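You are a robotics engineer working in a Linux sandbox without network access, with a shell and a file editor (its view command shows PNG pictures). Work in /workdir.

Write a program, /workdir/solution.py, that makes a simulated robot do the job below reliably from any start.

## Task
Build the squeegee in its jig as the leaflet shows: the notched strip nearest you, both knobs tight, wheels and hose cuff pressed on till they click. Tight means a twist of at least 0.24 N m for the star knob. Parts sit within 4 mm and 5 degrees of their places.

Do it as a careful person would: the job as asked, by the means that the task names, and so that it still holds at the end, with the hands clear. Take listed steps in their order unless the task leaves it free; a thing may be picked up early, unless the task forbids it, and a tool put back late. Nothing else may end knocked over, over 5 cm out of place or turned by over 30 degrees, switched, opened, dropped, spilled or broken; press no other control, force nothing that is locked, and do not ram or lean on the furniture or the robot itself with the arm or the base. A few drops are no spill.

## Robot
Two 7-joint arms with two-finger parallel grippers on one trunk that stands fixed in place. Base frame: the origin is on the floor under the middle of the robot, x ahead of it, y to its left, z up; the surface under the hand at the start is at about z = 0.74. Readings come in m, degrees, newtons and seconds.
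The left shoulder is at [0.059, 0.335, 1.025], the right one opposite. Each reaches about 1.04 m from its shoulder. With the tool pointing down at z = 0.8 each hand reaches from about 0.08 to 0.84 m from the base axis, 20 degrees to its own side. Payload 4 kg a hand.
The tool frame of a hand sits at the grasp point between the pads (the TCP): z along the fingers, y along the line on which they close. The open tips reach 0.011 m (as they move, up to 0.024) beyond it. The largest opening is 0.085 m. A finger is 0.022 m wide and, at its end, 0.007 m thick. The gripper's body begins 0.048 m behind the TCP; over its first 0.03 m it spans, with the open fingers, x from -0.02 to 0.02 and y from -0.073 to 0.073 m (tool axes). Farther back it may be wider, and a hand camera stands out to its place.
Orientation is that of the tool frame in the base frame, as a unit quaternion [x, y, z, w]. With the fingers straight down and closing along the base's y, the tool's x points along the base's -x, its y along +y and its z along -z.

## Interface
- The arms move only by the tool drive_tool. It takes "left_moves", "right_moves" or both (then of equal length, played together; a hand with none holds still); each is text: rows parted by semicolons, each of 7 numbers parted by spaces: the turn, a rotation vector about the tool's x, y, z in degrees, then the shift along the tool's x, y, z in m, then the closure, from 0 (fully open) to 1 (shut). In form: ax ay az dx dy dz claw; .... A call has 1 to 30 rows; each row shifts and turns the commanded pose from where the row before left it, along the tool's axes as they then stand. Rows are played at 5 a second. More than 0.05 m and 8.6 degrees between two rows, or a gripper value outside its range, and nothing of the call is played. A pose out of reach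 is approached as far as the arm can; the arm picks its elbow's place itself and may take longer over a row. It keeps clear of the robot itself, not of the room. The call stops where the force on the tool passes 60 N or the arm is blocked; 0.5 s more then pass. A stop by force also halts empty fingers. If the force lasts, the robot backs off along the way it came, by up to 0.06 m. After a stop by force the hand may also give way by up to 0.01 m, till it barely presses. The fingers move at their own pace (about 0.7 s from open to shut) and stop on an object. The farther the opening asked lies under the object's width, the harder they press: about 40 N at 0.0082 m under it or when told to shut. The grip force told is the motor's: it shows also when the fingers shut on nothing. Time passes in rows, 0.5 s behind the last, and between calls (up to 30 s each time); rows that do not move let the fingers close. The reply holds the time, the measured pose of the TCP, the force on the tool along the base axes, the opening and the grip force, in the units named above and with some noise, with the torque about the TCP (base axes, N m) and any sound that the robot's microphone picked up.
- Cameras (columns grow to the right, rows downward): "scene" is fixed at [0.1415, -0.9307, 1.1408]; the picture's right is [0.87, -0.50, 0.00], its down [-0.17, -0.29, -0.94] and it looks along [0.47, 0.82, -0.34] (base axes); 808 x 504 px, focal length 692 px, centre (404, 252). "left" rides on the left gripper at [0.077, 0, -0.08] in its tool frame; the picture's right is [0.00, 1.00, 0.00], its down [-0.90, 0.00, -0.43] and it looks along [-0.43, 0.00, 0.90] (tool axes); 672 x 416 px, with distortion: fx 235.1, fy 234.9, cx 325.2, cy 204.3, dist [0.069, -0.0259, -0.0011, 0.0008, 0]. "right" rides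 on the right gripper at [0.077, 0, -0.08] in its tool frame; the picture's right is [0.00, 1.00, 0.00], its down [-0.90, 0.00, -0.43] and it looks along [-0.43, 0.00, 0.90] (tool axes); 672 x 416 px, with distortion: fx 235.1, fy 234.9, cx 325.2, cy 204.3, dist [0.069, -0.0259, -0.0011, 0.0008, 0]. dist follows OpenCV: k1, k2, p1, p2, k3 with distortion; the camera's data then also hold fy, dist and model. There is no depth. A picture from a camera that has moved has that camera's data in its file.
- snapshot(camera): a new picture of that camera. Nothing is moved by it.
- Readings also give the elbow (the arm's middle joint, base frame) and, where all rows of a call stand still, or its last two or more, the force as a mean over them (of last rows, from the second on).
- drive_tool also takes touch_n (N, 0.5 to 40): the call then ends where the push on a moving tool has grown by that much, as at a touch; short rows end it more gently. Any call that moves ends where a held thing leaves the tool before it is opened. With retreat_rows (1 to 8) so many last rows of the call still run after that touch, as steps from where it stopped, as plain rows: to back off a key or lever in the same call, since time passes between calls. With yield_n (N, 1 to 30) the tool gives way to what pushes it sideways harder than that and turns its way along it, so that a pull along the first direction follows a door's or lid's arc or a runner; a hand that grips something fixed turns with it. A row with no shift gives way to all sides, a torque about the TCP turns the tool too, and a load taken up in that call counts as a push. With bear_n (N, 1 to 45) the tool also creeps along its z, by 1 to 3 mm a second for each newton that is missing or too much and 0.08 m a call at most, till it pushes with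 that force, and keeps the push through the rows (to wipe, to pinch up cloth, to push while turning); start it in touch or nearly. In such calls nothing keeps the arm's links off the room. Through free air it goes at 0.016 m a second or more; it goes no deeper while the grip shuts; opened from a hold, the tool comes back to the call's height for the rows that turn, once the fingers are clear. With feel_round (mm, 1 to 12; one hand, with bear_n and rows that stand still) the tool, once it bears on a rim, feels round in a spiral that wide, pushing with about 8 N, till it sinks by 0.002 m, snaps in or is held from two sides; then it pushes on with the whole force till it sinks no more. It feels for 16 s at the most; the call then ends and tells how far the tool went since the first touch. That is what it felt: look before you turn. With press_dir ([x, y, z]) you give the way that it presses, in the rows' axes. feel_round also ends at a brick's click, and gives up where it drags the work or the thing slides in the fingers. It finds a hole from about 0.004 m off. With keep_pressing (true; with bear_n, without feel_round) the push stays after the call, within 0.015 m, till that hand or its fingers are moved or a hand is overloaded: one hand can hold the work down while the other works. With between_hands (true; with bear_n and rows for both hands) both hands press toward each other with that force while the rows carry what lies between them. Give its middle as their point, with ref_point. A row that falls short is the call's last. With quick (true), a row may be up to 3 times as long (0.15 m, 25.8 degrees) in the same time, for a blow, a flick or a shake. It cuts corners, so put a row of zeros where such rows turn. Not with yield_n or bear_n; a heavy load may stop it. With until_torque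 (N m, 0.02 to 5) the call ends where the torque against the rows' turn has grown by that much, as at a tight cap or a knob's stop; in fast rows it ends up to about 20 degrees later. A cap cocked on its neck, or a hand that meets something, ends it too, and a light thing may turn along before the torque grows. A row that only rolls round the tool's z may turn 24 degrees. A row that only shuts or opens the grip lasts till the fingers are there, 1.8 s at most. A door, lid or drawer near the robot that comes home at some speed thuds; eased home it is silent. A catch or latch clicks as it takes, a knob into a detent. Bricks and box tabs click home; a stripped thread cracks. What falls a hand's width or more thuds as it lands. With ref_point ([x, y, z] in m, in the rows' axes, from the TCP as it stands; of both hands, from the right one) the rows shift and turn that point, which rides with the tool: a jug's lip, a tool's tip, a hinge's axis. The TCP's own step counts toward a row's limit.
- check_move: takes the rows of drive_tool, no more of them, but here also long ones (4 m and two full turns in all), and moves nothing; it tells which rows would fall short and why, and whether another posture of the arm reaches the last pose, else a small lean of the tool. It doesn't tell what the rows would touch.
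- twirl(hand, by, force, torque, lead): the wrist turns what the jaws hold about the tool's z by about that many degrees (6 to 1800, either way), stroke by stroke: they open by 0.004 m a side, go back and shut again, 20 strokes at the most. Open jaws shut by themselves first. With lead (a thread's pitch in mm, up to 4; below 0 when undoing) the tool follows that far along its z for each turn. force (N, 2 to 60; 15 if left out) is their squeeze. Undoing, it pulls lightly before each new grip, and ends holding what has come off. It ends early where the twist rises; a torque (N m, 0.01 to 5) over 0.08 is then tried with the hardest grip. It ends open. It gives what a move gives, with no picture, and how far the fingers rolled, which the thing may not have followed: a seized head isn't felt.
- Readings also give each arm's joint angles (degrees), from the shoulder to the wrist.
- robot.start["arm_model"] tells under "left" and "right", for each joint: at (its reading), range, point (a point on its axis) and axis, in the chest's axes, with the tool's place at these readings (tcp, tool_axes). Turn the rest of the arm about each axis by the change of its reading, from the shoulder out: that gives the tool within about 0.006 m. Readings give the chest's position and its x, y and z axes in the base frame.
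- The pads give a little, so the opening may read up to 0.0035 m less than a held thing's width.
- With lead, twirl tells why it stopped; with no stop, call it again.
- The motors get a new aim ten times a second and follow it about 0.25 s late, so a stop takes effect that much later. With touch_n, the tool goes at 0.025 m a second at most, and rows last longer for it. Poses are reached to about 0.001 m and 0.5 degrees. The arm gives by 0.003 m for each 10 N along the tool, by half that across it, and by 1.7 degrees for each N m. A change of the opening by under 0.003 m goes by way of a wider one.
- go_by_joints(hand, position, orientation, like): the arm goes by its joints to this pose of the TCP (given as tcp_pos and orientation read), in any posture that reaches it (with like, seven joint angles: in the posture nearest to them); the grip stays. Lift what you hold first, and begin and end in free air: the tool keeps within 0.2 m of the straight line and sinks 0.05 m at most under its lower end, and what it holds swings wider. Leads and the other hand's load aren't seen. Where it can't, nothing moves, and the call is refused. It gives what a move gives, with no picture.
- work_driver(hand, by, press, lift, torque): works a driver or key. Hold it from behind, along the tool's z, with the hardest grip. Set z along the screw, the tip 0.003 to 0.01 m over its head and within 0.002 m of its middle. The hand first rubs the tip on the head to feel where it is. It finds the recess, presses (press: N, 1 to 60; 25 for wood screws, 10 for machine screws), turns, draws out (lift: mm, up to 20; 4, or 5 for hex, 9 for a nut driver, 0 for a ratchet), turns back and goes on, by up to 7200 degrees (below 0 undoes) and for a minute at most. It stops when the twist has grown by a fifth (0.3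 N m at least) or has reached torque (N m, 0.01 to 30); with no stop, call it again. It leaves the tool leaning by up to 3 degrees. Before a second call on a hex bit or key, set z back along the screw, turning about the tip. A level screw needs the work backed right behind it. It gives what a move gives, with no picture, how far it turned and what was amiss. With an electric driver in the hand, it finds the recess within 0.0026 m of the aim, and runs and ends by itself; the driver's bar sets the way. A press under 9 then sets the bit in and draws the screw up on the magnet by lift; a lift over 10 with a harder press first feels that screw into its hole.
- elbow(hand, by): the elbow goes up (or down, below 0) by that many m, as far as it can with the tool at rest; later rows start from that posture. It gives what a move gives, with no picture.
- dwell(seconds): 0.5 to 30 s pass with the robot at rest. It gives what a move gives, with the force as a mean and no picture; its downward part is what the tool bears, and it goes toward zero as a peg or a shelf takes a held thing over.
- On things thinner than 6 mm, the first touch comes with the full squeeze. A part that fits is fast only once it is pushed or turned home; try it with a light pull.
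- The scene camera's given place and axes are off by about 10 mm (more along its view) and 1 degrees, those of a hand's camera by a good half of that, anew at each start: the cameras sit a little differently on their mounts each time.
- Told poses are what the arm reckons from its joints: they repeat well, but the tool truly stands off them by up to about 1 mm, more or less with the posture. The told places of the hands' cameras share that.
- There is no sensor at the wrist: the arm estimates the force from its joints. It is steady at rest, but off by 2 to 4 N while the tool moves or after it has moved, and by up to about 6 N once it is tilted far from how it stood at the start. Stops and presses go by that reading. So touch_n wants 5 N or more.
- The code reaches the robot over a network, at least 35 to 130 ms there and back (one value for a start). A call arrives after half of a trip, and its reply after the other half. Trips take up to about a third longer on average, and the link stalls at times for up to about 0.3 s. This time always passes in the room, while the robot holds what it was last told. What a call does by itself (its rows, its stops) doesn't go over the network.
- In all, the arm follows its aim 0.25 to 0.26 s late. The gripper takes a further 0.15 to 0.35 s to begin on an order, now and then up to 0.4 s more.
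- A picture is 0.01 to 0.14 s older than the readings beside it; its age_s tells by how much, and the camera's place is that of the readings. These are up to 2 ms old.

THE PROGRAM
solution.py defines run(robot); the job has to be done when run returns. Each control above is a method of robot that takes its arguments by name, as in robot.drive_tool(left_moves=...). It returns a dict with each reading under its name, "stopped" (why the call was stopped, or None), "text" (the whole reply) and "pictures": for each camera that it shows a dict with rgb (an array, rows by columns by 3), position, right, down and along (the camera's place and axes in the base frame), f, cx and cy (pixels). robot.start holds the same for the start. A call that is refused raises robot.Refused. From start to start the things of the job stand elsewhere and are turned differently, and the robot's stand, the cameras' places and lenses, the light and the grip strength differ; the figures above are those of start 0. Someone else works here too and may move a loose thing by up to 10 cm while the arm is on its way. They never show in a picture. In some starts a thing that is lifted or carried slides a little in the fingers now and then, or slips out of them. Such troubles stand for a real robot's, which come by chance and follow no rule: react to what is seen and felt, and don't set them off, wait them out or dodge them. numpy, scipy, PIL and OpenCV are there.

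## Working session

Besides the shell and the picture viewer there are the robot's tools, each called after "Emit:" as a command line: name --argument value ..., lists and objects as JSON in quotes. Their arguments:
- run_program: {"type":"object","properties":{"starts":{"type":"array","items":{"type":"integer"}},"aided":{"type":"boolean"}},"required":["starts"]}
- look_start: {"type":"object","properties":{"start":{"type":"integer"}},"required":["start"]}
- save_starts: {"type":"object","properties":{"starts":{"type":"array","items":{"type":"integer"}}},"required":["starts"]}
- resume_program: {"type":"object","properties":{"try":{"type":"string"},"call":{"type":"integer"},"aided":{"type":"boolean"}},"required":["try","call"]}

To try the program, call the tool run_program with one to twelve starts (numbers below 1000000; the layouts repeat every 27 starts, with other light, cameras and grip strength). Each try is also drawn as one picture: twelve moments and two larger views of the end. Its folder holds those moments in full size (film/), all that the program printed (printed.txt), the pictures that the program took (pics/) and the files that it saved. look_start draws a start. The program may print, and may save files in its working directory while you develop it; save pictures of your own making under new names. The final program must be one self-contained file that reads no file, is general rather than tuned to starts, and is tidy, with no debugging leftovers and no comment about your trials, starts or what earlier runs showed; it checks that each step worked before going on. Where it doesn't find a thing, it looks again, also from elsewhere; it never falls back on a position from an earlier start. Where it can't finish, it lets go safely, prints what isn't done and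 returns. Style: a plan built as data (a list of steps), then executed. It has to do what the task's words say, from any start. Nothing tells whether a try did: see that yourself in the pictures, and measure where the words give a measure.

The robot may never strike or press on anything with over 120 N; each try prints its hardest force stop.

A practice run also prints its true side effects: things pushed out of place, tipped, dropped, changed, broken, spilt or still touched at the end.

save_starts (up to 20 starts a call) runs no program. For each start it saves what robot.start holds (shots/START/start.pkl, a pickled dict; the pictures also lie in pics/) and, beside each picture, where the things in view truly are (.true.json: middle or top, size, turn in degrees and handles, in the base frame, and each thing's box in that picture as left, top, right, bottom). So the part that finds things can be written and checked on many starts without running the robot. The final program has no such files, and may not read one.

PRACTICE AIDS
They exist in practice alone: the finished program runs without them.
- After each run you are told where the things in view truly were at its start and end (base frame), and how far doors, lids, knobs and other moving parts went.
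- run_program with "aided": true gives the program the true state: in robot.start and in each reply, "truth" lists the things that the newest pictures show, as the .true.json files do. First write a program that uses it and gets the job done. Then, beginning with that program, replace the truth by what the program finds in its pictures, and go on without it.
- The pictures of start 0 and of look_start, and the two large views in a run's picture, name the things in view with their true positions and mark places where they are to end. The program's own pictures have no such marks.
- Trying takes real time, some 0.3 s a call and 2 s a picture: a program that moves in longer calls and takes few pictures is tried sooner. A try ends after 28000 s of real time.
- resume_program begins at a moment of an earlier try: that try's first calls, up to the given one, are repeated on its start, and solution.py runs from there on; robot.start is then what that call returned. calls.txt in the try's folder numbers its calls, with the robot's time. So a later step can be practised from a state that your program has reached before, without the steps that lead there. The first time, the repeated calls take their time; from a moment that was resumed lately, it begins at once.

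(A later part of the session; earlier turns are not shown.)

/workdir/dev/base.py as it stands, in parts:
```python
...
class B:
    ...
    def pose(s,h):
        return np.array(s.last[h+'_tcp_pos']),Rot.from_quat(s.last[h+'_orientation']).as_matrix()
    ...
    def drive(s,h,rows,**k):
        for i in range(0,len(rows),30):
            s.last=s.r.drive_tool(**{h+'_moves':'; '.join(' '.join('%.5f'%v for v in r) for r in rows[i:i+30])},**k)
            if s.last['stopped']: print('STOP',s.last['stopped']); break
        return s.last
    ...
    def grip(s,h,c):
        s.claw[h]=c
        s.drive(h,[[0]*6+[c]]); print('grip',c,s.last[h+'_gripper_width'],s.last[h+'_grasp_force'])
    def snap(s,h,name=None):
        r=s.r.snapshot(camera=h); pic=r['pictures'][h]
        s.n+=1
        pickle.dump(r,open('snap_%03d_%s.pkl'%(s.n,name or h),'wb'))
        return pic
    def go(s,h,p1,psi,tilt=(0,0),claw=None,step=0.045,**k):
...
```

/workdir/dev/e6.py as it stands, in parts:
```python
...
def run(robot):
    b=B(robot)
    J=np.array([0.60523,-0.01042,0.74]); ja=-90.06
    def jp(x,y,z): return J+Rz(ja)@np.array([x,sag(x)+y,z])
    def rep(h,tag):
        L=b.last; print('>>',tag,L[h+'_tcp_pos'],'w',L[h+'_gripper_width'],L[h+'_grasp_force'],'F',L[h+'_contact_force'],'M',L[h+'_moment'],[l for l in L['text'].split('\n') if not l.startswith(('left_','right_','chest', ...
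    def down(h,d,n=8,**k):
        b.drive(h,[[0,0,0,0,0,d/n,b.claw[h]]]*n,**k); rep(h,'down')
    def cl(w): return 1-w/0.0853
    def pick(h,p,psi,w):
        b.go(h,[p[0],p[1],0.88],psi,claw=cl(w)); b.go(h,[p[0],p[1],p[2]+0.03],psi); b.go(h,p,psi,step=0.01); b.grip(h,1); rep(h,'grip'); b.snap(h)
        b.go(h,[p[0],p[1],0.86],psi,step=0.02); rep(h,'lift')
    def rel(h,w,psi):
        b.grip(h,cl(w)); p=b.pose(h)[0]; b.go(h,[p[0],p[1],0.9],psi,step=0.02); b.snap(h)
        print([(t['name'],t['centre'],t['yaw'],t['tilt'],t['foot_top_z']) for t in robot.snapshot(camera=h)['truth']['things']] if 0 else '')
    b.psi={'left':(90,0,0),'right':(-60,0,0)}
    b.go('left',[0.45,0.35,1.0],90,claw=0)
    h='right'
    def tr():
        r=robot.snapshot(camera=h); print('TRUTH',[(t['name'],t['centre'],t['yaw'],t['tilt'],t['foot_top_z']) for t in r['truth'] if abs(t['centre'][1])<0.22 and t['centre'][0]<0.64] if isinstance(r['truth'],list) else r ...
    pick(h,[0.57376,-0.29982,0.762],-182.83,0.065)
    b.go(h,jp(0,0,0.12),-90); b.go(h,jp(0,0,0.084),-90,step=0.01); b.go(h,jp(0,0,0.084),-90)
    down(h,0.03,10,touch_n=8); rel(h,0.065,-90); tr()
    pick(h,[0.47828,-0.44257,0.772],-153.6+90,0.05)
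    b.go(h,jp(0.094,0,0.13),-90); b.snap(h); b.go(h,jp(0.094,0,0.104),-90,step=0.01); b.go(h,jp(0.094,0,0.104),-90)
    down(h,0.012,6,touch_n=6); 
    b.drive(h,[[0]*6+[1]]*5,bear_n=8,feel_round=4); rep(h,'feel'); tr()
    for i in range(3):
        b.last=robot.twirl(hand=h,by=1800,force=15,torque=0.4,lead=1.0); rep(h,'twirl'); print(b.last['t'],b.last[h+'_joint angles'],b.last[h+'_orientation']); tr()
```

Emit:
resume_program --try "runs/008_start5" --call 15 --aided true

```text
start 5: the program ran to its end; ended at 268 s after 34 calls; force stops 0; side effects: none; picture: runs/009_start5/film.png
truly, at the start (base frame, m): squeegee frame middle [0.512, 0.02, 0.758], turned -83.0 degrees; notched rubber strip middle [0.554, 0.267, 0.767], turned 0.0 degrees; plain rubber strip middle [0.554, 0.321, 0.767], turned 0.0 degrees; squeegee cover middle [0.574, -0.289, 0.755], turned 177.0 degrees; star knob middle [0.477, -0.443, 0.751], turned -154.0 degrees; star knob middle [0.539, -0.503, 0.751], turned -163.0 degrees; bumper wheel middle [0.736, -0.452, 0.747], turned 77.0 degrees; bumper wheel middle [0.656, -0.105, 0.747], turned 88.0 degrees; hose cuff middle [0.393, 0.443, 0.762], turned 100.0 degrees; strip rack middle [0.554, 0.298, 0.752], turned 0.0 degrees; leaflet middle [0.859, 0.107, 0.873], turned -101.0 degrees
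truly, at the end (base frame, m): squeegee frame middle [0.588, -0.01, 0.79], turned -90.0 degrees; notched rubber strip middle [0.554, 0.267, 0.767], turned 0.0 degrees; plain rubber strip middle [0.554, 0.321, 0.767], turned 0.0 degrees; squeegee cover middle [0.595, -0.01, 0.799], turned -90.0 degrees; star knob middle [0.596, -0.103, 0.81], turned 149.0 degrees; star knob middle [0.539, -0.503, 0.751], turned -163.0 degrees; bumper wheel middle [0.656, -0.105, 0.747], turned 88.0 degrees; hose cuff middle [0.393, 0.443, 0.762], turned 100.0 degrees; strip rack middle [0.554, 0.298, 0.752], turned 0.0 degrees; leaflet middle [0.859, 0.107, 0.873], turned -101.0 degrees
] t 56.2 F [-0.5, 1.7, 0.8] J [5.2, 53.2, -36.7, 71.0, 31.8, 65.8, 46.3]
go right [ 0.5977 -0.1044  0.844 ] [-90.   0.   0.] err [ 0.3775 -0.2878  0.8   ] [ 0.   -0.16  0.16] t 56.9 F [-0.7, 1.9, 0.2] J [5.2, 53.1, -36.7, 71.1, 31.8, 65.8, 46.3]
STOP stopped in row 6 (right hand): the force on the tool changed by as much as was asked; the commanded pose now lies on the row's line, as far along as the tool got
>> down [0.5978, -0.1045, 0.8384] w 0.0315 21.6 F [-1.1, 1.4, 1.5] M [-0.16, 0.01, -0.05] ["right joints allow a turn about the tool's z of: [270.0, -140.0]", "stopped in row 6 (right hand): the force on the tool changed by as much as was asked; the commanded pose now lies on the row's line, as far along as the tool got"]
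>> feel [0.5977, -0.1026, 0.8355] w 0.0315 21.8 F [-8.5, 4.7, 8.8] M [-0.21, -0.01, -0.03] ["right joints allow a turn about the tool's z of: [270.0, -140.0]", 'the right tool went since the first touch: [0.0001, 0.0018, -0.003]']
TRUTH [('squeegee frame', [0.589, -0.009, 0.79], -90.0, 1, [0.772, 0.809]), ('squeegee cover', [0.597, -0.009, 0.8], -90.0, 1, [0.784, 0.816]), ('star knob', [0.598, -0.103, 0.817], 179.0, 1, [0.805, 0.828])]
>> twirl [0.5981, -0.1041, 0.8339] w 0.0477 0.1 F [-1.1, 0.6, 1.0] M [-0.09, -0.18, -0.12] ['fingers rolled: 970.0', 'strokes: 6']
143.1 [40.1, 51.9, 35.8, 73.0, -31.0, 65.1, -162.7] [-0.165, 0.986, 0.004, -0.005]
TRUTH [('squeegee frame', [0.588, -0.009, 0.79], -90.0, 0, [0.772, 0.808]), ('squeegee cover', [0.596, -0.009, 0.799], -90.0, 0, [0.784, 0.815]), ('star knob', [0.598, -0.105, 0.814], -71.0, 0, [0.802, 0.825])]
>> twirl [0.5983, -0.1046, 0.8339] w 0.0477 0.0 F [0.4, 1.7, 0.8] M [-0.29, 0.02, 0.0] ['fingers rolled: 720.0', 'strokes: 5']
203.6 [41.4, 52.0, 38.0, 73.9, -32.6, 64.7, -161.6] [-0.164, 0.986, 0.001, 0.001]
TRUTH [('squeegee frame', [0.588, -0.01, 0.79], -90.0, 0, [0.772, 0.808]), ('squeegee cover', [0.595, -0.009, 0.799], -90.0, 0, [0.784, 0.815]), ('star knob', [0.598, -0.105, 0.812], -71.0, 0, [0.8, 0.823])]
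>> twirl [0.5973, -0.1023, 0.8348] w 0.0477 0.0 F [-0.8, 1.6, 0.7] M [-0.24, -0.2, 0.01] ['fingers rolled: 486.0', 'strokes: 6', 'stopped: the twist at the wrist rose to the torque asked for']
268.4 [24.2, 47.9, 3.0, 73.1, -3.1, 58.8, -34.2] [0.993, -0.119, 0.001, -0.004]
TRUTH [('squeegee frame', [0.588, -0.01, 0.79], -90.0, 0, [0.772, 0.808]), ('squeegee cover', [0.595, -0.01, 0.799], -90.0, 0, [0.784, 0.815]), ('star knob', [0.596, -0.103, 0.81], 149.0, 0, [0.799, 0.822])]
```

```bash
cd /workdir; tail -2 runs/009_start5/calls.txt; python3 - <<'E'
s=open('dev/e6.py').read()
i=s.index("    pick(h,[0.57376")
s=s[:i].replace("b.go('left',[0.45,0.35,1.0],90,claw=0)","")+'''    p,R=b.pose(h); psi=np.degrees(np.arctan2(-R[1,0],-R[0,0])); psi=psi-360 if psi>0 else psi
    b.psi[h]=(psi,0,0); print(psi)
    b.claw[h]=cl(0.0477)
    b.last=robot.dwell(seconds=1); rep(h,'idle')
    b.grip(h,1); rep(h,'grip')
    for i in range(10):
        b.drive(h,[[0,0,1,0,0,0,1]]*3+[[0]*6+[1]]*3); L=b.last; print(i,L[h+'_moment'],L[h+'_gripper_width'],L[h+'_joint angles'][6],[l for l in L['text'].split('\\n') if not l.startswith(('left_','right','chest','t:'))])
        if i%3==0: tr()
    b.grip(h,cl(0.05)); rep(h,'open'); tr()
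    b.go(h,b.pose(h)[0]+[0,0,0.06],psi+30)
    pick(h,[0.65555,-0.10496,0.765],-180,0.056)
    b.go(h,jp(0.179,0,0.13),-90); b.snap(h); b.go(h,jp(0.179,0,0.098),-90,step=0.01); b.go(h,jp(0.179,0,0.098),-90)
    for i in range(16):
        down(h,0.002,1)
        if b.last[h+'_contact_force'][2]>35 or 'click' in b.last['text']: break
    tr(); down(h,0.002,1); rel(h,0.056,-90); tr()
    b.go(h,[0.45,-0.4,1.0],-60)
    h='left'
    pick(h,[0.39415,0.44249,0.74+0.025+0.0232],90,0.055)
    b.go(h,jp(0,0,0.16),90); b.snap(h); b.go(h,jp(0,0,0.128),90,step=0.01); b.go(h,jp(0,0,0.128),90)
    for i in range(16):
        down(h,0.002,1)
        if b.last[h+'_contact_force'][2]>35 or 'click' in b.last['text']: break
    tr(); down(h,0.002,1); rel(h,0.056,90); tr()
'''
open('dev/e7.py','w').write(s)
E
cat dev/base.py dev/e7.py > solution.py
```

```text
48 268.4 s twirl
49 268.4 s snapshot
```

Emit:
resume_program --try "runs/009_start5" --call 49 --aided true

```text
start 5: the program crashed; ended at 291 s after 19 calls; force stops 0; side effects: none; picture: runs/010_start5/film.png
truly, at the start (base frame, m): squeegee frame middle [0.512, 0.02, 0.758], turned -83.0 degrees; notched rubber strip middle [0.554, 0.267, 0.767], turned 0.0 degrees; plain rubber strip middle [0.554, 0.321, 0.767], turned 0.0 degrees; squeegee cover middle [0.574, -0.289, 0.755], turned 177.0 degrees; star knob middle [0.477, -0.443, 0.751], turned -154.0 degrees; star knob middle [0.539, -0.503, 0.751], turned -163.0 degrees; bumper wheel middle [0.736, -0.452, 0.747], turned 77.0 degrees; bumper wheel middle [0.656, -0.105, 0.747], turned 88.0 degrees; hose cuff middle [0.393, 0.443, 0.762], turned 100.0 degrees; strip rack middle [0.554, 0.298, 0.752], turned 0.0 degrees; leaflet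 middle [0.859, 0.107, 0.873], turned -101.0 degrees
truly, at the end (base frame, m): squeegee frame middle [0.588, -0.009, 0.79], turned -90.0 degrees; notched rubber strip middle [0.554, 0.267, 0.767], turned 0.0 degrees; plain rubber strip middle [0.554, 0.321, 0.767], turned 0.0 degrees; squeegee cover middle [0.595, -0.009, 0.799], turned -90.0 degrees; star knob middle [0.596, -0.102, 0.81], turned 146.0 degrees; star knob middle [0.539, -0.503, 0.751], turned -163.0 degrees; bumper wheel middle [0.656, -0.105, 0.747], turned 88.0 degrees; hose cuff middle [0.393, 0.443, 0.762], turned 100.0 degrees; strip rack middle [0.554, 0.298, 0.752], turned 0.0 degrees; leaflet middle [0.859, 0.107, 0.873], turned -101.0 degrees
, ('squeegee cover', [0.595, -0.01, 0.799], -90.0, 0, [0.784, 0.815]), ('star knob', [0.596, -0.103, 0.81], 148.0, 0, [0.799, 0.822])]
1 [-0.26, -0.06, 0.31] 0.0325 -38.9 []
2 [-0.35, 0.02, 0.31] 0.0329 -41.5 []
3 [-0.23, -0.07, 0.28] 0.0329 -44.2 []
TRUTH [('squeegee frame', [0.588, -0.01, 0.79], -90.0, 0, [0.772, 0.808]), ('squeegee cover', [0.595, -0.01, 0.799], -90.0, 0, [0.784, 0.815]), ('star knob', [0.596, -0.103, 0.81], 147.0, 0, [0.799, 0.822])]
4 [-0.27, -0.19, 0.18] 0.0333 -46.6 []
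5 [-0.23, -0.13, -0.06] 0.0333 -49.3 []
6 [-0.13, -0.18, 0.04] 0.0333 -51.8 []
TRUTH [('squeegee frame', [0.588, -0.01, 0.79], -90.0, 0, [0.772, 0.808]), ('squeegee cover', [0.595, -0.009, 0.799], -90.0, 0, [0.784, 0.815]), ('star knob', [0.596, -0.103, 0.81], 146.0, 0, [0.799, 0.822])]
7 [-0.42, 0.09, -0.02] 0.0333 -54.2 []
8 [-0.26, -0.16, 0.03] 0.0329 -57.2 []
9 [-0.25, -0.15, 0.1] 0.0329 -59.5 []
TRUTH [('squeegee frame', [0.588, -0.009, 0.79], -90.0, 0, [0.772, 0.808]), ('squeegee cover', [0.595, -0.009, 0.799], -90.0, 0, [0.784, 0.815]), ('star knob', [0.596, -0.102, 0.81], 146.0, 0, [0.799, 0.822])]
grip 0.41383352872215706 0.0496 0.0
>> open [0.5972, -0.102, 0.8344] w 0.0496 0.0 F [-1.0, 1.1, 0.8] M [-0.21, -0.23, -0.16] ["right joints allow a turn about the tool's z of: [140.0, -280.0]"]
TRUTH [('squeegee frame', [0.588, -0.009, 0.79], -90.0, 0, [0.772, 0.808]), ('squeegee cover', [0.595, -0.009, 0.799], -90.0, 0, [0.784, 0.815]), ('star knob', [0.596, -0.102, 0.81], 146.0, 0, [0.799, 0.822])]
Traceback (most recent call last):
  File "solution.py", line 92, in run
    b.go(h,b.pose(h)[0]+[0,0,0.06],psi+30)
    ~~~~^^^^^^^^^^^^^^^^^^^^^^^^^^^^^^^^^^
  File "solution.py", line 55, in go
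    s.drive(h,rows,**k); s.psi[h]=a1
    ~~~~~~~^^^^^^^^^^^^
  File "solution.py", line 24, in drive
    s.last=s.r.drive_tool(**{h+'_moves':'; '.join(' '.join('%.5f'%v for v in r) for r in rows[i:i+30])},**k)
           ~~~~~~~~~~~~~~^^^^^^^^^^^^^^^^^^^^^^^^^^^^^^^^^^^^^^^^^^^^^^^^^^^^^^^^^^^^^^^^^^^^^^^^^^^^^^^^^^^
Refused: row 1 steps farther than a row can; nothing moved
```

```bash
cd /workdir; grep -v "^go" runs/010_start5/printed.txt | sed -E 's/"(left|right) joints allow[^"]*"//; s/squeegee //g' | cut -c1-330
```

```text
-193.66700631436882
>> idle [0.5972, -0.1024, 0.8351] w 0.0477 0.1 F [-0.8, 1.4, 0.6] M [-0.17, -0.16, 0.05] []
grip 1 0.0315 22.2
>> grip [0.5972, -0.1024, 0.8352] w 0.0315 22.2 F [0.3, 1.7, 0.4] M [-0.21, -0.13, -0.06] []
0 [-0.21, -0.15, 0.17] 0.0319 -36.6 []
TRUTH [('frame', [0.588, -0.01, 0.79], -90.0, 0, [0.772, 0.808]), ('cover', [0.595, -0.01, 0.799], -90.0, 0, [0.784, 0.815]), ('star knob', [0.596, -0.103, 0.81], 148.0, 0, [0.799, 0.822])]
1 [-0.26, -0.06, 0.31] 0.0325 -38.9 []
2 [-0.35, 0.02, 0.31] 0.0329 -41.5 []
3 [-0.23, -0.07, 0.28] 0.0329 -44.2 []
TRUTH [('frame', [0.588, -0.01, 0.79], -90.0, 0, [0.772, 0.808]), ('cover', [0.595, -0.01, 0.799], -90.0, 0, [0.784, 0.815]), ('star knob', [0.596, -0.103, 0.81], 147.0, 0, [0.799, 0.822])]
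4 [-0.27, -0.19, 0.18] 0.0333 -46.6 []
5 [-0.23, -0.13, -0.06] 0.0333 -49.3 []
6 [-0.13, -0.18, 0.04] 0.0333 -51.8 []
TRUTH [('frame', [0.588, -0.01, 0.79], -90.0, 0, [0.772, 0.808]), ('cover', [0.595, -0.009, 0.799], -90.0, 0, [0.784, 0.815]), ('star knob', [0.596, -0.103, 0.81], 146.0, 0, [0.799, 0.822])]
7 [-0.42, 0.09, -0.02] 0.0333 -54.2 []
8 [-0.26, -0.16, 0.03] 0.0329 -57.2 []
9 [-0.25, -0.15, 0.1] 0.0329 -59.5 []
TRUTH [('frame', [0.588, -0.009, 0.79], -90.0, 0, [0.772, 0.808]), ('cover', [0.595, -0.009, 0.799], -90.0, 0, [0.784, 0.815]), ('star knob', [0.596, -0.102, 0.81], 146.0, 0, [0.799, 0.822])]
grip 0.41383352872215706 0.0496 0.0
>> open [0.5972, -0.102, 0.8344] w 0.0496 0.0 F [-1.0, 1.1, 0.8] M [-0.21, -0.23, -0.16] []
TRUTH [('frame', [0.588, -0.009, 0.79], -90.0, 0, [0.772, 0.808]), ('cover', [0.595, -0.009, 0.799], -90.0, 0, [0.784, 0.815]), ('star knob', [0.596, -0.102, 0.81], 146.0, 0, [0.799, 0.822])]
Traceback (most recent call last):
  File "solution.py", line 92, in run
    b.go(h,b.pose(h)[0]+[0,0,0.06],psi+30)
    ~~~~^^^^^^^^^^^^^^^^^^^^^^^^^^^^^^^^^^
  File "solution.py", line 55, in go
    s.drive(h,rows,**k); s.psi[h]=a1
    ~~~~~~~^^^^^^^^^^^^
  File "solution.py", line 24, in drive
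    s.last=s.r.drive_tool(**{h+'_moves':'; '.join(' '.join('%.5f'%v for v in r) for r in rows[i:i+30])},**k)
           ~~~~~~~~~~~~~~^^^^^^^^^^^^^^^^^^^^^^^^^^^^^^^^^^^^^^^^^^^^^^^^^^^^^^^^^^^^^^^^^^^^^^^^^^^^^^^^^^^
Refused: row 1 steps farther than a row can; nothing moved
```

```bash
cd /workdir; ls; ls dev runs; cat dev/base.py; cat dev/e7.py
```

```text
dev
pics
runs
shots
solution.py
start0
dev:
base.py
cams.py
e1.py
e2.py
e3.py
e4.py
e5.py
e6.py
e7.py
g0.py
g1.pkl
g1.py
g2.py
g3.pkl
g3.py
g4.py
g5.py
m.png
m0.png
m1.png
m2.png
mont.py
t.png
tab.py
u.png

runs:
002_start1
004_start1
005_start1
006_start5
007_start5
008_start5
009_start5
010_start5
import numpy as np, cv2, pickle, time
from scipy.spatial.transform import Rotation as Rot
np.set_printoptions(precision=4,suppress=True,linewidth=160)
DOWN=np.diag([-1.,1.,-1.])
def Rz(d): return Rot.from_euler('z',d,degrees=True).as_matrix()
def Ry(d): return Rot.from_euler('y',d,degrees=True).as_matrix()
def Rx(d): return Rot.from_euler('x',d,degrees=True).as_matrix()
CAM=np.array([0.077,0,-0.08])
class B:
    def __init__(s,robot):
        s.r=robot; s.last=robot.start; s.claw={'left':0.,'right':0.}; s.n=0
    def pose(s,h):
        return np.array(s.last[h+'_tcp_pos']),Rot.from_quat(s.last[h+'_orientation']).as_matrix()
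    def rows(s,p,R,p1,R1,claw,step=0.04,ang=8.0):
        rv=Rot.from_matrix(R.T@R1).as_rotvec(degrees=True)
        n=max(1,int(np.ceil(max(np.linalg.norm(p1-p)/step,np.linalg.norm(rv)/ang))))
        out=[]
        for i in range(n):
            Ri=R@Rot.from_rotvec(rv*i/n,degrees=True).as_matrix()
            out.append(list(rv/n)+list(Ri.T@(p1-p)/n)+[claw])
        return out
    def drive(s,h,rows,**k):
        for i in range(0,len(rows),30):
            s.last=s.r.drive_tool(**{h+'_moves':'; '.join(' '.join('%.5f'%v for v in r) for r in rows[i:i+30])},**k)
            if s.last['stopped']: print('STOP',s.last['stopped']); break
        return s.last
    def move(s,h,p1,R1=None,claw=None,step=0.04,**k):
        p,R=s.pose(h)
        if R1 is None: R1=R
        if claw is not None: s.claw[h]=claw
        p1=np.array(p1,float)
        s.drive(h,s.rows(p,R,p1,R1,s.claw[h],step),**k)
        p,R=s.pose(h)
        print('move',h,p1,'err',(p-p1)*1000,Rot.from_matrix(R1.T@R).as_rotvec(degrees=True),'t',s.last['t'],'F',s.last[h+'_contact_force'],'J',s.last[h+'_joint angles'])
        return s.last
    def grip(s,h,c):
        s.claw[h]=c
        s.drive(h,[[0]*6+[c]]); print('grip',c,s.last[h+'_gripper_width'],s.last[h+'_grasp_force'])
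    def snap(s,h,name=None):
        r=s.r.snapshot(camera=h); pic=r['pictures'][h]
        s.n+=1
        pickle.dump(r,open('snap_%03d_%s.pkl'%(s.n,name or h),'wb'))
        return pic
    def go(s,h,p1,psi,tilt=(0,0),claw=None,step=0.045,**k):
        # tilt = rotation about tool x, tool y (deg); psi unwrapped
        if not hasattr(s,'psi'): s.psi={'left':(0,0,0),'right':(0,0,0)}
        p,R=s.pose(h); a0=np.array(s.psi[h],float); a1=np.array([psi,tilt[0],tilt[1]],float)
        if claw is not None: s.claw[h]=claw
        p1=np.array(p1,float)
        n=max(1,int(np.ceil(max(np.linalg.norm(p1-p)/step,np.linalg.norm(a1-a0)/8.0))))
        rows=[]; pp,RR=p,R
        for i in range(1,n+1):
            a=a0+(a1-a0)*i/n; Ri=ori(*a); pi=p+(p1-p)*i/n
            rows.append(list(Rot.from_matrix(RR.T@Ri).as_rotvec(degrees=True))+list(RR.T@(pi-pp))+[s.claw[h]]); pp,RR=pi,Ri
        s.drive(h,rows,**k); s.psi[h]=a1
        p,R=s.pose(h)
        print('go',h,p1,a1,'err',(p-p1)*1000,Rot.from_matrix(ori(*a1).T@R).as_rotvec(degrees=True).round(2),'t',s.last['t'],'F',s.last[h+'_contact_force'],'J',s.last[h+'_joint angles'])
    def view(s,h,tgt,d,psi,tilt=(0,0),name=None):
        R=ori(psi,*tilt); look=R@np.array([-0.28,0,0.96])
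        s.go(h,np.array(tgt)-look*d-R@CAM,psi,tilt); s.snap(h,name)
def ori(psi,tx=0,ty=0): return Rz(psi)@DOWN@Rx(tx)@Ry(ty)
def sag(x): return -(0.6-np.sqrt(0.36-x*x))
def run(robot):
    b=B(robot)
    J=np.array([0.60523,-0.01042,0.74]); ja=-90.06
    def jp(x,y,z): return J+Rz(ja)@np.array([x,sag(x)+y,z])
    def rep(h,tag):
        L=b.last; print('>>',tag,L[h+'_tcp_pos'],'w',L[h+'_gripper_width'],L[h+'_grasp_force'],'F',L[h+'_contact_force'],'M',L[h+'_moment'],[l for l in L['text'].split('\n') if not l.startswith(('left_','right_','chest','t:'))])
    def down(h,d,n=8,**k):
        b.drive(h,[[0,0,0,0,0,d/n,b.claw[h]]]*n,**k); rep(h,'down')
    def cl(w): return 1-w/0.0853
    def pick(h,p,psi,w):
        b.go(h,[p[0],p[1],0.88],psi,claw=cl(w)); b.go(h,[p[0],p[1],p[2]+0.03],psi); b.go(h,p,psi,step=0.01); b.grip(h,1); rep(h,'grip'); b.snap(h)
        b.go(h,[p[0],p[1],0.86],psi,step=0.02); rep(h,'lift')
    def rel(h,w,psi):
        b.grip(h,cl(w)); p=b.pose(h)[0]; b.go(h,[p[0],p[1],0.9],psi,step=0.02); b.snap(h)
        print([(t['name'],t['centre'],t['yaw'],t['tilt'],t['foot_top_z']) for t in robot.snapshot(camera=h)['truth']['things']] if 0 else '')
    b.psi={'left':(90,0,0),'right':(-60,0,0)}
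    
    h='right'
    def tr():
        r=robot.snapshot(camera=h); print('TRUTH',[(t['name'],t['centre'],t['yaw'],t['tilt'],t['foot_top_z']) for t in r['truth'] if abs(t['centre'][1])<0.22 and t['centre'][0]<0.64] if isinstance(r['truth'],list) else r['truth'])
    p,R=b.pose(h); psi=np.degrees(np.arctan2(-R[1,0],-R[0,0])); psi=psi-360 if psi>0 else psi
    b.psi[h]=(psi,0,0); print(psi)
    b.claw[h]=cl(0.0477)
    b.last=robot.dwell(seconds=1); rep(h,'idle')
    b.grip(h,1); rep(h,'grip')
    for i in range(10):
        b.drive(h,[[0,0,1,0,0,0,1]]*3+[[0]*6+[1]]*3); L=b.last; print(i,L[h+'_moment'],L[h+'_gripper_width'],L[h+'_joint angles'][6],[l for l in L['text'].split('\n') if not l.startswith(('left_','right','chest','t:'))])
        if i%3==0: tr()
    b.grip(h,cl(0.05)); rep(h,'open'); tr()
    b.go(h,b.pose(h)[0]+[0,0,0.06],psi+30)
    pick(h,[0.65555,-0.10496,0.765],-180,0.056)
    b.go(h,jp(0.179,0,0.13),-90); b.snap(h); b.go(h,jp(0.179,0,0.098),-90,step=0.01); b.go(h,jp(0.179,0,0.098),-90)
    for i in range(16):
        down(h,0.002,1)
        if b.last[h+'_contact_force'][2]>35 or 'click' in b.last['text']: break
    tr(); down(h,0.002,1); rel(h,0.056,-90); tr()
    b.go(h,[0.45,-0.4,1.0],-60)
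    h='left'
    pick(h,[0.39415,0.44249,0.74+0.025+0.0232],90,0.055)
    b.go(h,jp(0,0,0.16),90); b.snap(h); b.go(h,jp(0,0,0.128),90,step=0.01); b.go(h,jp(0,0,0.128),90)
    for i in range(16):
        down(h,0.002,1)
        if b.last[h+'_contact_force'][2]>35 or 'click' in b.last['text']: break
    tr(); down(h,0.002,1); rel(h,0.056,90); tr()
```

```bash
cd /workdir; cat dev/g0.py; cat dev/g1.py; cat dev/mont.py; cat dev/tab.py
```

```text
import numpy as np,cv2,pickle,glob
from scipy.spatial.transform import Rotation as Rot
np.set_printoptions(precision=4,suppress=True,linewidth=160)
def Rz(d): return Rot.from_euler('z',d,degrees=True).as_matrix()
class V:
    def __init__(s,f):
        r=pickle.load(open(f,'rb')); s.h=list(r['pictures'])[0]; p=r['pictures'][s.h]; s.r=r
        s.rgb=p['rgb']; s.R=np.array([p['right'],p['down'],p['along']]).T; u,_,vt=np.linalg.svd(s.R); s.R=u@vt; s.p=np.array(p['position']); s.pic=p
        s.img=cv2.GaussianBlur(s.rgb.astype(np.float32),(0,0),0.6); s.d=np.zeros(6)
    def cam(s,d=None):
        d=s.d if d is None else d
        return s.R@Rot.from_rotvec(d[3:]).as_matrix(),s.p+s.R@d[:3]
    def proj(s,P,d=None):
        R,p=s.cam(d); q=(P-p)@R; z=np.maximum(q[:,2],1e-3); x=q[:,0]/z; y=q[:,1]/z; r2=x*x+y*y
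        k1,k2,p1,p2,_=s.pic['dist']; g=1+k1*r2+k2*r2*r2
        uv=np.c_[(x*g+2*p1*x*y+p2*(r2+2*x*x))*s.pic['f']+s.pic['cx'],(y*g+p1*(r2+2*y*y)+2*p2*x*y)*s.pic['fy']+s.pic['cy']]
        uv[(r2>3)|(q[:,2]<0.01)]=-1000
        return uv
    def ortho(s,c,yaw,z,xs,ys,res):
        X,Y=np.meshgrid(np.arange(xs[0],xs[1],res),np.arange(ys[1],ys[0],-res))
        P=np.c_[X.ravel(),Y.ravel(),0*X.ravel()]@Rz(yaw).T+[c[0],c[1],z]
        uv=s.proj(P).astype(np.float32).reshape(*X.shape,2)
        im=cv2.remap(s.rgb[:,:,::-1],uv[...,0],uv[...,1],cv2.INTER_CUBIC).copy()
        for x in np.arange(np.ceil(xs[0]*100),xs[1]*100): 
            u=int(round((x/100-xs[0])/res)); cv2.line(im,(u,0),(u,12 if x%5==0 else 5),(0,255,255))
            if x%5==0: cv2.putText(im,'%d'%(x*10),(u+2,24),0,0.45,(0,255,255))
        for y in np.arange(np.ceil(ys[0]*100),ys[1]*100): 
            u=int(round((ys[1]-y/100)/res)); cv2.line(im,(0,u),(12 if y%5==0 else 5,u),(0,255,255))
            if y%5==0: cv2.putText(im,'%d'%(y*10),(14,u+4),0,0.45,(0,255,255))
        return im
def load(run): return [V(f) for f in sorted(glob.glob(f'runs/{run}/snap_*.pkl'))]
import sys; sys.path.insert(0,'dev')
from g0 import *
from scipy.ndimage import map_coordinates
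from scipy.optimize import least_squares
def sag(x,R): return -(R-np.sqrt(R*R-x*x))
def band(a,b,y,z,R,n=None):
    x=np.linspace(a,b,n or 30); return np.c_[x,sag(x,R)+y,x*0+z]
def line(a,b,n=6): 
    t=np.linspace(0.15,0.85,n)[:,None]; return np.array(a)*(1-t)+np.array(b)*t
def ring(c,r,n=24,a0=0,a1=360):
    a=np.radians(np.linspace(a0,a1,n)); return np.c_[c[0]+r*np.cos(a),c[1]+r*np.sin(a),0*a+c[2]]
def pack(curves):
    P=np.vstack([c for c,s in curves]); T=np.vstack([np.gradient(c,axis=0) for c,s in curves]); T/=np.linalg.norm(T,axis=1)[:,None]
    return P,T,np.concatenate([[s]*len(c) for c,s in curves])
def fingers_mask(v):
    g=cv2.GaussianBlur(v.rgb,(0,0),1.5).max(2); m=(g<62).astype(np.uint8); m[:225]=0
    n,l=cv2.connectedComponents(m); ids=set(l[-1])-{0}; m=np.isin(l,list(ids)).astype(np.uint8)
    return cv2.dilate(cv2.morphologyEx(m,cv2.MORPH_CLOSE,np.ones((15,15))),np.ones((17,17)))>0
def search(v,P,T,S,rad,thr=3):
    uv=v.proj(P); t=v.proj(P+T*1e-4)-uv; L=np.linalg.norm(t,axis=1)+1e-12; t/=L[:,None]; n=np.c_[t[:,1],-t[:,0]]
    o=np.arange(-rad-1,rad+1.01,0.5); H,W=v.rgb.shape[:2]
    ok=(uv[:,0]>8)&(uv[:,0]<W-9)&(uv[:,1]>8)&(uv[:,1]<H-9)
    if not hasattr(v,'m'): v.m=fingers_mask(v)
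    ok[ok]&=~v.m[uv[ok,1].astype(int),uv[ok,0].astype(int)]
    pr=0
    for k in (-1,0,1):
        q=uv[:,None]+n[:,None]*o[None,:,None]+t[:,None]*k
        pr=pr+np.stack([map_coordinates(v.img[...,c],[q[...,1],q[...,0]],order=1) for c in range(3)],-1)/3
    g=pr[:,2:]-pr[:,:-2]; o=o[1:-1]
    m=np.where(S[:,None]==0,np.linalg.norm(g,axis=2)/1.7,g.mean(2)*S[:,None])
    i=np.argmax(m[:,1:-1],1)+1; r=np.arange(len(i)); a,b,c=m[r,i-1],m[r,i],m[r,i+1]
    ok&=(b>thr)&(b>=a)&(b>=c); d=o[i]+0.25*(a-c)/np.minimum(a-2*b+c,-1e-6)
    return uv+n*d[:,None],n,ok
def fit(vs,model,par,free,rads=(4,3,2,2),eye=False,perview=0.0004,verbose=True,thr=3):
    # model(par,view)->curves in world
    names=list(free); hs=sorted(set(v.h for v in vs))
    for v in vs:
        if not hasattr(v,'e'): v.e=np.zeros(6)
    for rad in rads:
        obs=[]
        for v in vs:
            v.d=EYE[v.h]+v.e
            obs.append(search(v,*pack(model(par,v)),rad,thr))
        def res_v(v,ob,p,d):
            P=np.vstack([c for c,s in model(p,v)]); q,n,ok=ob
            return ((v.proj(P[ok],d)-q[ok])*n[ok]).sum(1)
        for it in range(4):
            N=len(names)+6*len(hs)+6*len(vs); A=np.zeros((N,N)); b=np.zeros(N); allr=[]
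            for k,(v,ob) in enumerate(zip(vs,obs)):
                d=EYE[v.h]+v.e; r=res_v(v,ob,par,d); J=np.zeros((len(r),N)); allr.append(r)
                for j,nm in enumerate(names):
                    p=dict(par); p[nm]+=1e-6; J[:,j]=(res_v(v,ob,p,d)-r)/1e-6
                for j in range(6):
                    dd=d.copy(); dd[j]+=1e-6; c=(res_v(v,ob,par,dd)-r)/1e-6
                    J[:,len(names)+6*len(hs)+6*k+j]=c
                    if eye: J[:,len(names)+6*hs.index(v.h)+j]=c
                w=1/(1+(r/(0.15*rad+0.05))**2)/0.5**2
                A+=J.T@(J*w[:,None]); b-=J.T@(r*w)
            pr=np.r_[np.ones(len(names))*1e3,np.ones(6*len(hs))*1e3,np.tile([1/perview**2]*3+[1/(perview*1.5)**2]*3,len(vs))]
            x0=np.r_[np.zeros(len(names)+6*len(hs)),np.concatenate([v.e for v in vs])]
            dx=np.linalg.solve(A+np.diag(pr),b-pr*x0)
            for j,nm in enumerate(names): par[nm]+=dx[j]
            for j,h in enumerate(hs): EYE[h]=EYE[h]+dx[len(names)+6*j:][:6]
            for k,v in enumerate(vs): v.e=v.e+dx[len(names)+6*len(hs)+6*k:][:6]
    for v in vs: v.d=EYE[v.h]+v.e
    if verbose:
        r=np.concatenate(allr); print('n',len(r),'med',np.median(abs(r)).round(3),{k:round(float(par[k])*1000,2) for k in names})
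    return par
def draw(v,curves,scale=3,pad=25):
    im=cv2.resize(v.rgb[:,:,::-1],None,fx=scale,fy=scale,interpolation=cv2.INTER_CUBIC)
    uv=v.proj(np.vstack([c for c,s in curves])); uv=(uv+0.5)*scale-0.5
    uv=uv[(uv[:,0]>0)&(uv[:,1]>0)&(uv[:,0]<im.shape[1])&(uv[:,1]<im.shape[0])]
    for p in uv: cv2.circle(im,(int(p[0]*16),int(p[1]*16)),14,(255,0,255),-1,cv2.LINE_AA,4)
    a=np.maximum(uv.min(0)-pad,0).astype(int); b=(uv.max(0)+pad).astype(int)
    return im[a[1]:b[1],a[0]:b[0]]
def place(curves,p,pre,z=0.74):
    R=Rot.from_euler('z',p[pre+'a']).as_matrix(); return [(c@R.T+[p[pre+'x'],p[pre+'y'],z],s) for c,s in curves]
EYE={'left':np.zeros(6),'right':np.zeros(6)}
def frame(p,v):
    R,z,w,L,s,sw,sl=p['R'],p['h'],p['w'],p['L'],p['s'],p['sw'],p['sl']; c=[]
    # sign +1: brighter to the left of the tangent (seen from above)
    c+=[(band(-L+.004,L-.004,w,z,R,40),-1),(band(-L+.004,L-.004,-w,z,R,40),1)]
    for y in (s,-s):
        c+=[(band(-sl+.003,sl-.003,y+sw,z,R),1),(band(-sl+.003,sl-.003,y-sw,z,R),-1)]
        for e in (1,-1): c+=[(line((e*sl,sag(sl,R)+y-.001,z),(e*sl,sag(sl,R)+y+.001,z),2),-e)]
    for e in (1,-1):
        c+=[(line((e*L,sag(L,R)-w,z),(e*L,sag(L,R)+w,z),10),e),(line((e*p['wx'],-p['wy'],z),(e*p['wx'],p['wy'],z),4),-e),(line((-p['wx'],e*p['wy'],z),(p['wx'],e*p['wy'],z),6),e)]
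    return place(c,p,'f')
if __name__=='__main__':
    vs=load('006_start5')
    a=np.radians(-83); par=dict(fx=0.512+0.017*-np.sin(a),fy=0.02+0.017*np.cos(a),fa=a,R=0.6,h=0.008,w=0.026,L=0.2,s=0.015,sw=0.0025,sl=0.152,wx=0.02,wy=0.008)
    L=vs[:21]; EYE['left'][:]=[-0.005,0.003,-0.009,0,0,0]
    # coarse: per view shift search
    for h,grp in (('left',vs[:12]),('right',[vs[30]])):
      best=[]
      P,T,S=pack(frame(par,None))
      for dx in np.arange(-.012,.0121,.002):
        for dy in np.arange(-.012,.0121,.002):
          for dz in (-.009,-0.004,0,.004,.009):
            sc=0
            for v in grp[:7:2]:
                v.d=np.array([dx,dy,dz,0,0,0]); q,n,ok=search(v,P[::3],T[::3],S[::3],1,10); sc+=ok.sum()
            best.append((sc,dx,dy,dz))
      print(sorted(best)[-3:]); EYE[h]=np.r_[max(best)[1:],0,0,0]
    fit(vs[:14],frame,par,['fx','fy','fa'],rads=(4,3,2),eye=True)
    fit(vs[:16],frame,par,['fx','fy','fa','R','h','w','s','sw','sl','wx','wy'],rads=(2,2),eye=True)
    print(EYE); 
    for v in vs[:16]: print((v.e*1000).round(2))
    pickle.dump((par,EYE),open('dev/g1.pkl','wb'))
    cv2.imwrite('dev/m.png',draw(vs[12],frame(par,None)))
import sys,cv2,numpy as np
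def mont(files,cols,out,scale=1.0,labels=None):
    ims=[cv2.imread(f) if isinstance(f,str) else f for f in files]
    h=max(i.shape[0] for i in ims); w=max(i.shape[1] for i in ims)
    rows=(len(ims)+cols-1)//cols
    M=np.zeros((rows*h,cols*w,3),np.uint8)
    for k,i in enumerate(ims):
        M[k//cols*h:k//cols*h+i.shape[0],k%cols*w:k%cols*w+i.shape[1]]=i
        if labels: cv2.putText(M,str(labels[k]),(k%cols*w+5,k//cols*h+25),0,0.8,(0,255,255),2)
    if scale!=1: M=cv2.resize(M,None,fx=scale,fy=scale,interpolation=cv2.INTER_AREA if scale<1 else cv2.INTER_CUBIC)
    cv2.imwrite(out,M)
if __name__=='__main__':
    mont(sys.argv[4:],int(sys.argv[1]),sys.argv[3],float(sys.argv[2]),[f.split('/')[-1][:-4] for f in sys.argv[4:]])
import json,sys,glob,pickle
for s in range(0,30):
    T={}
    for c in ['scene','left','right']:
        for t in json.load(open(f'shots/{s}/pics/000_{c}.true.json'))['things']:
            T[(t['name'],tuple(t['centre']))]=t
    st=pickle.load(open(f'shots/{s}/start.pkl','rb'))
    print('==',s,st['left_tcp_pos'],st['right_tcp_pos'],st['pictures']['scene']['position'])
    for k in sorted(T):
        t=T[k]; print('  ',t['name'],t['centre'],t['size'],t['yaw'],t['tilt'],t['foot_top_z'], {a:b for a,b in t.items() if a not in ('name','centre','size','yaw','tilt','foot_top_z','box')} or '')
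```

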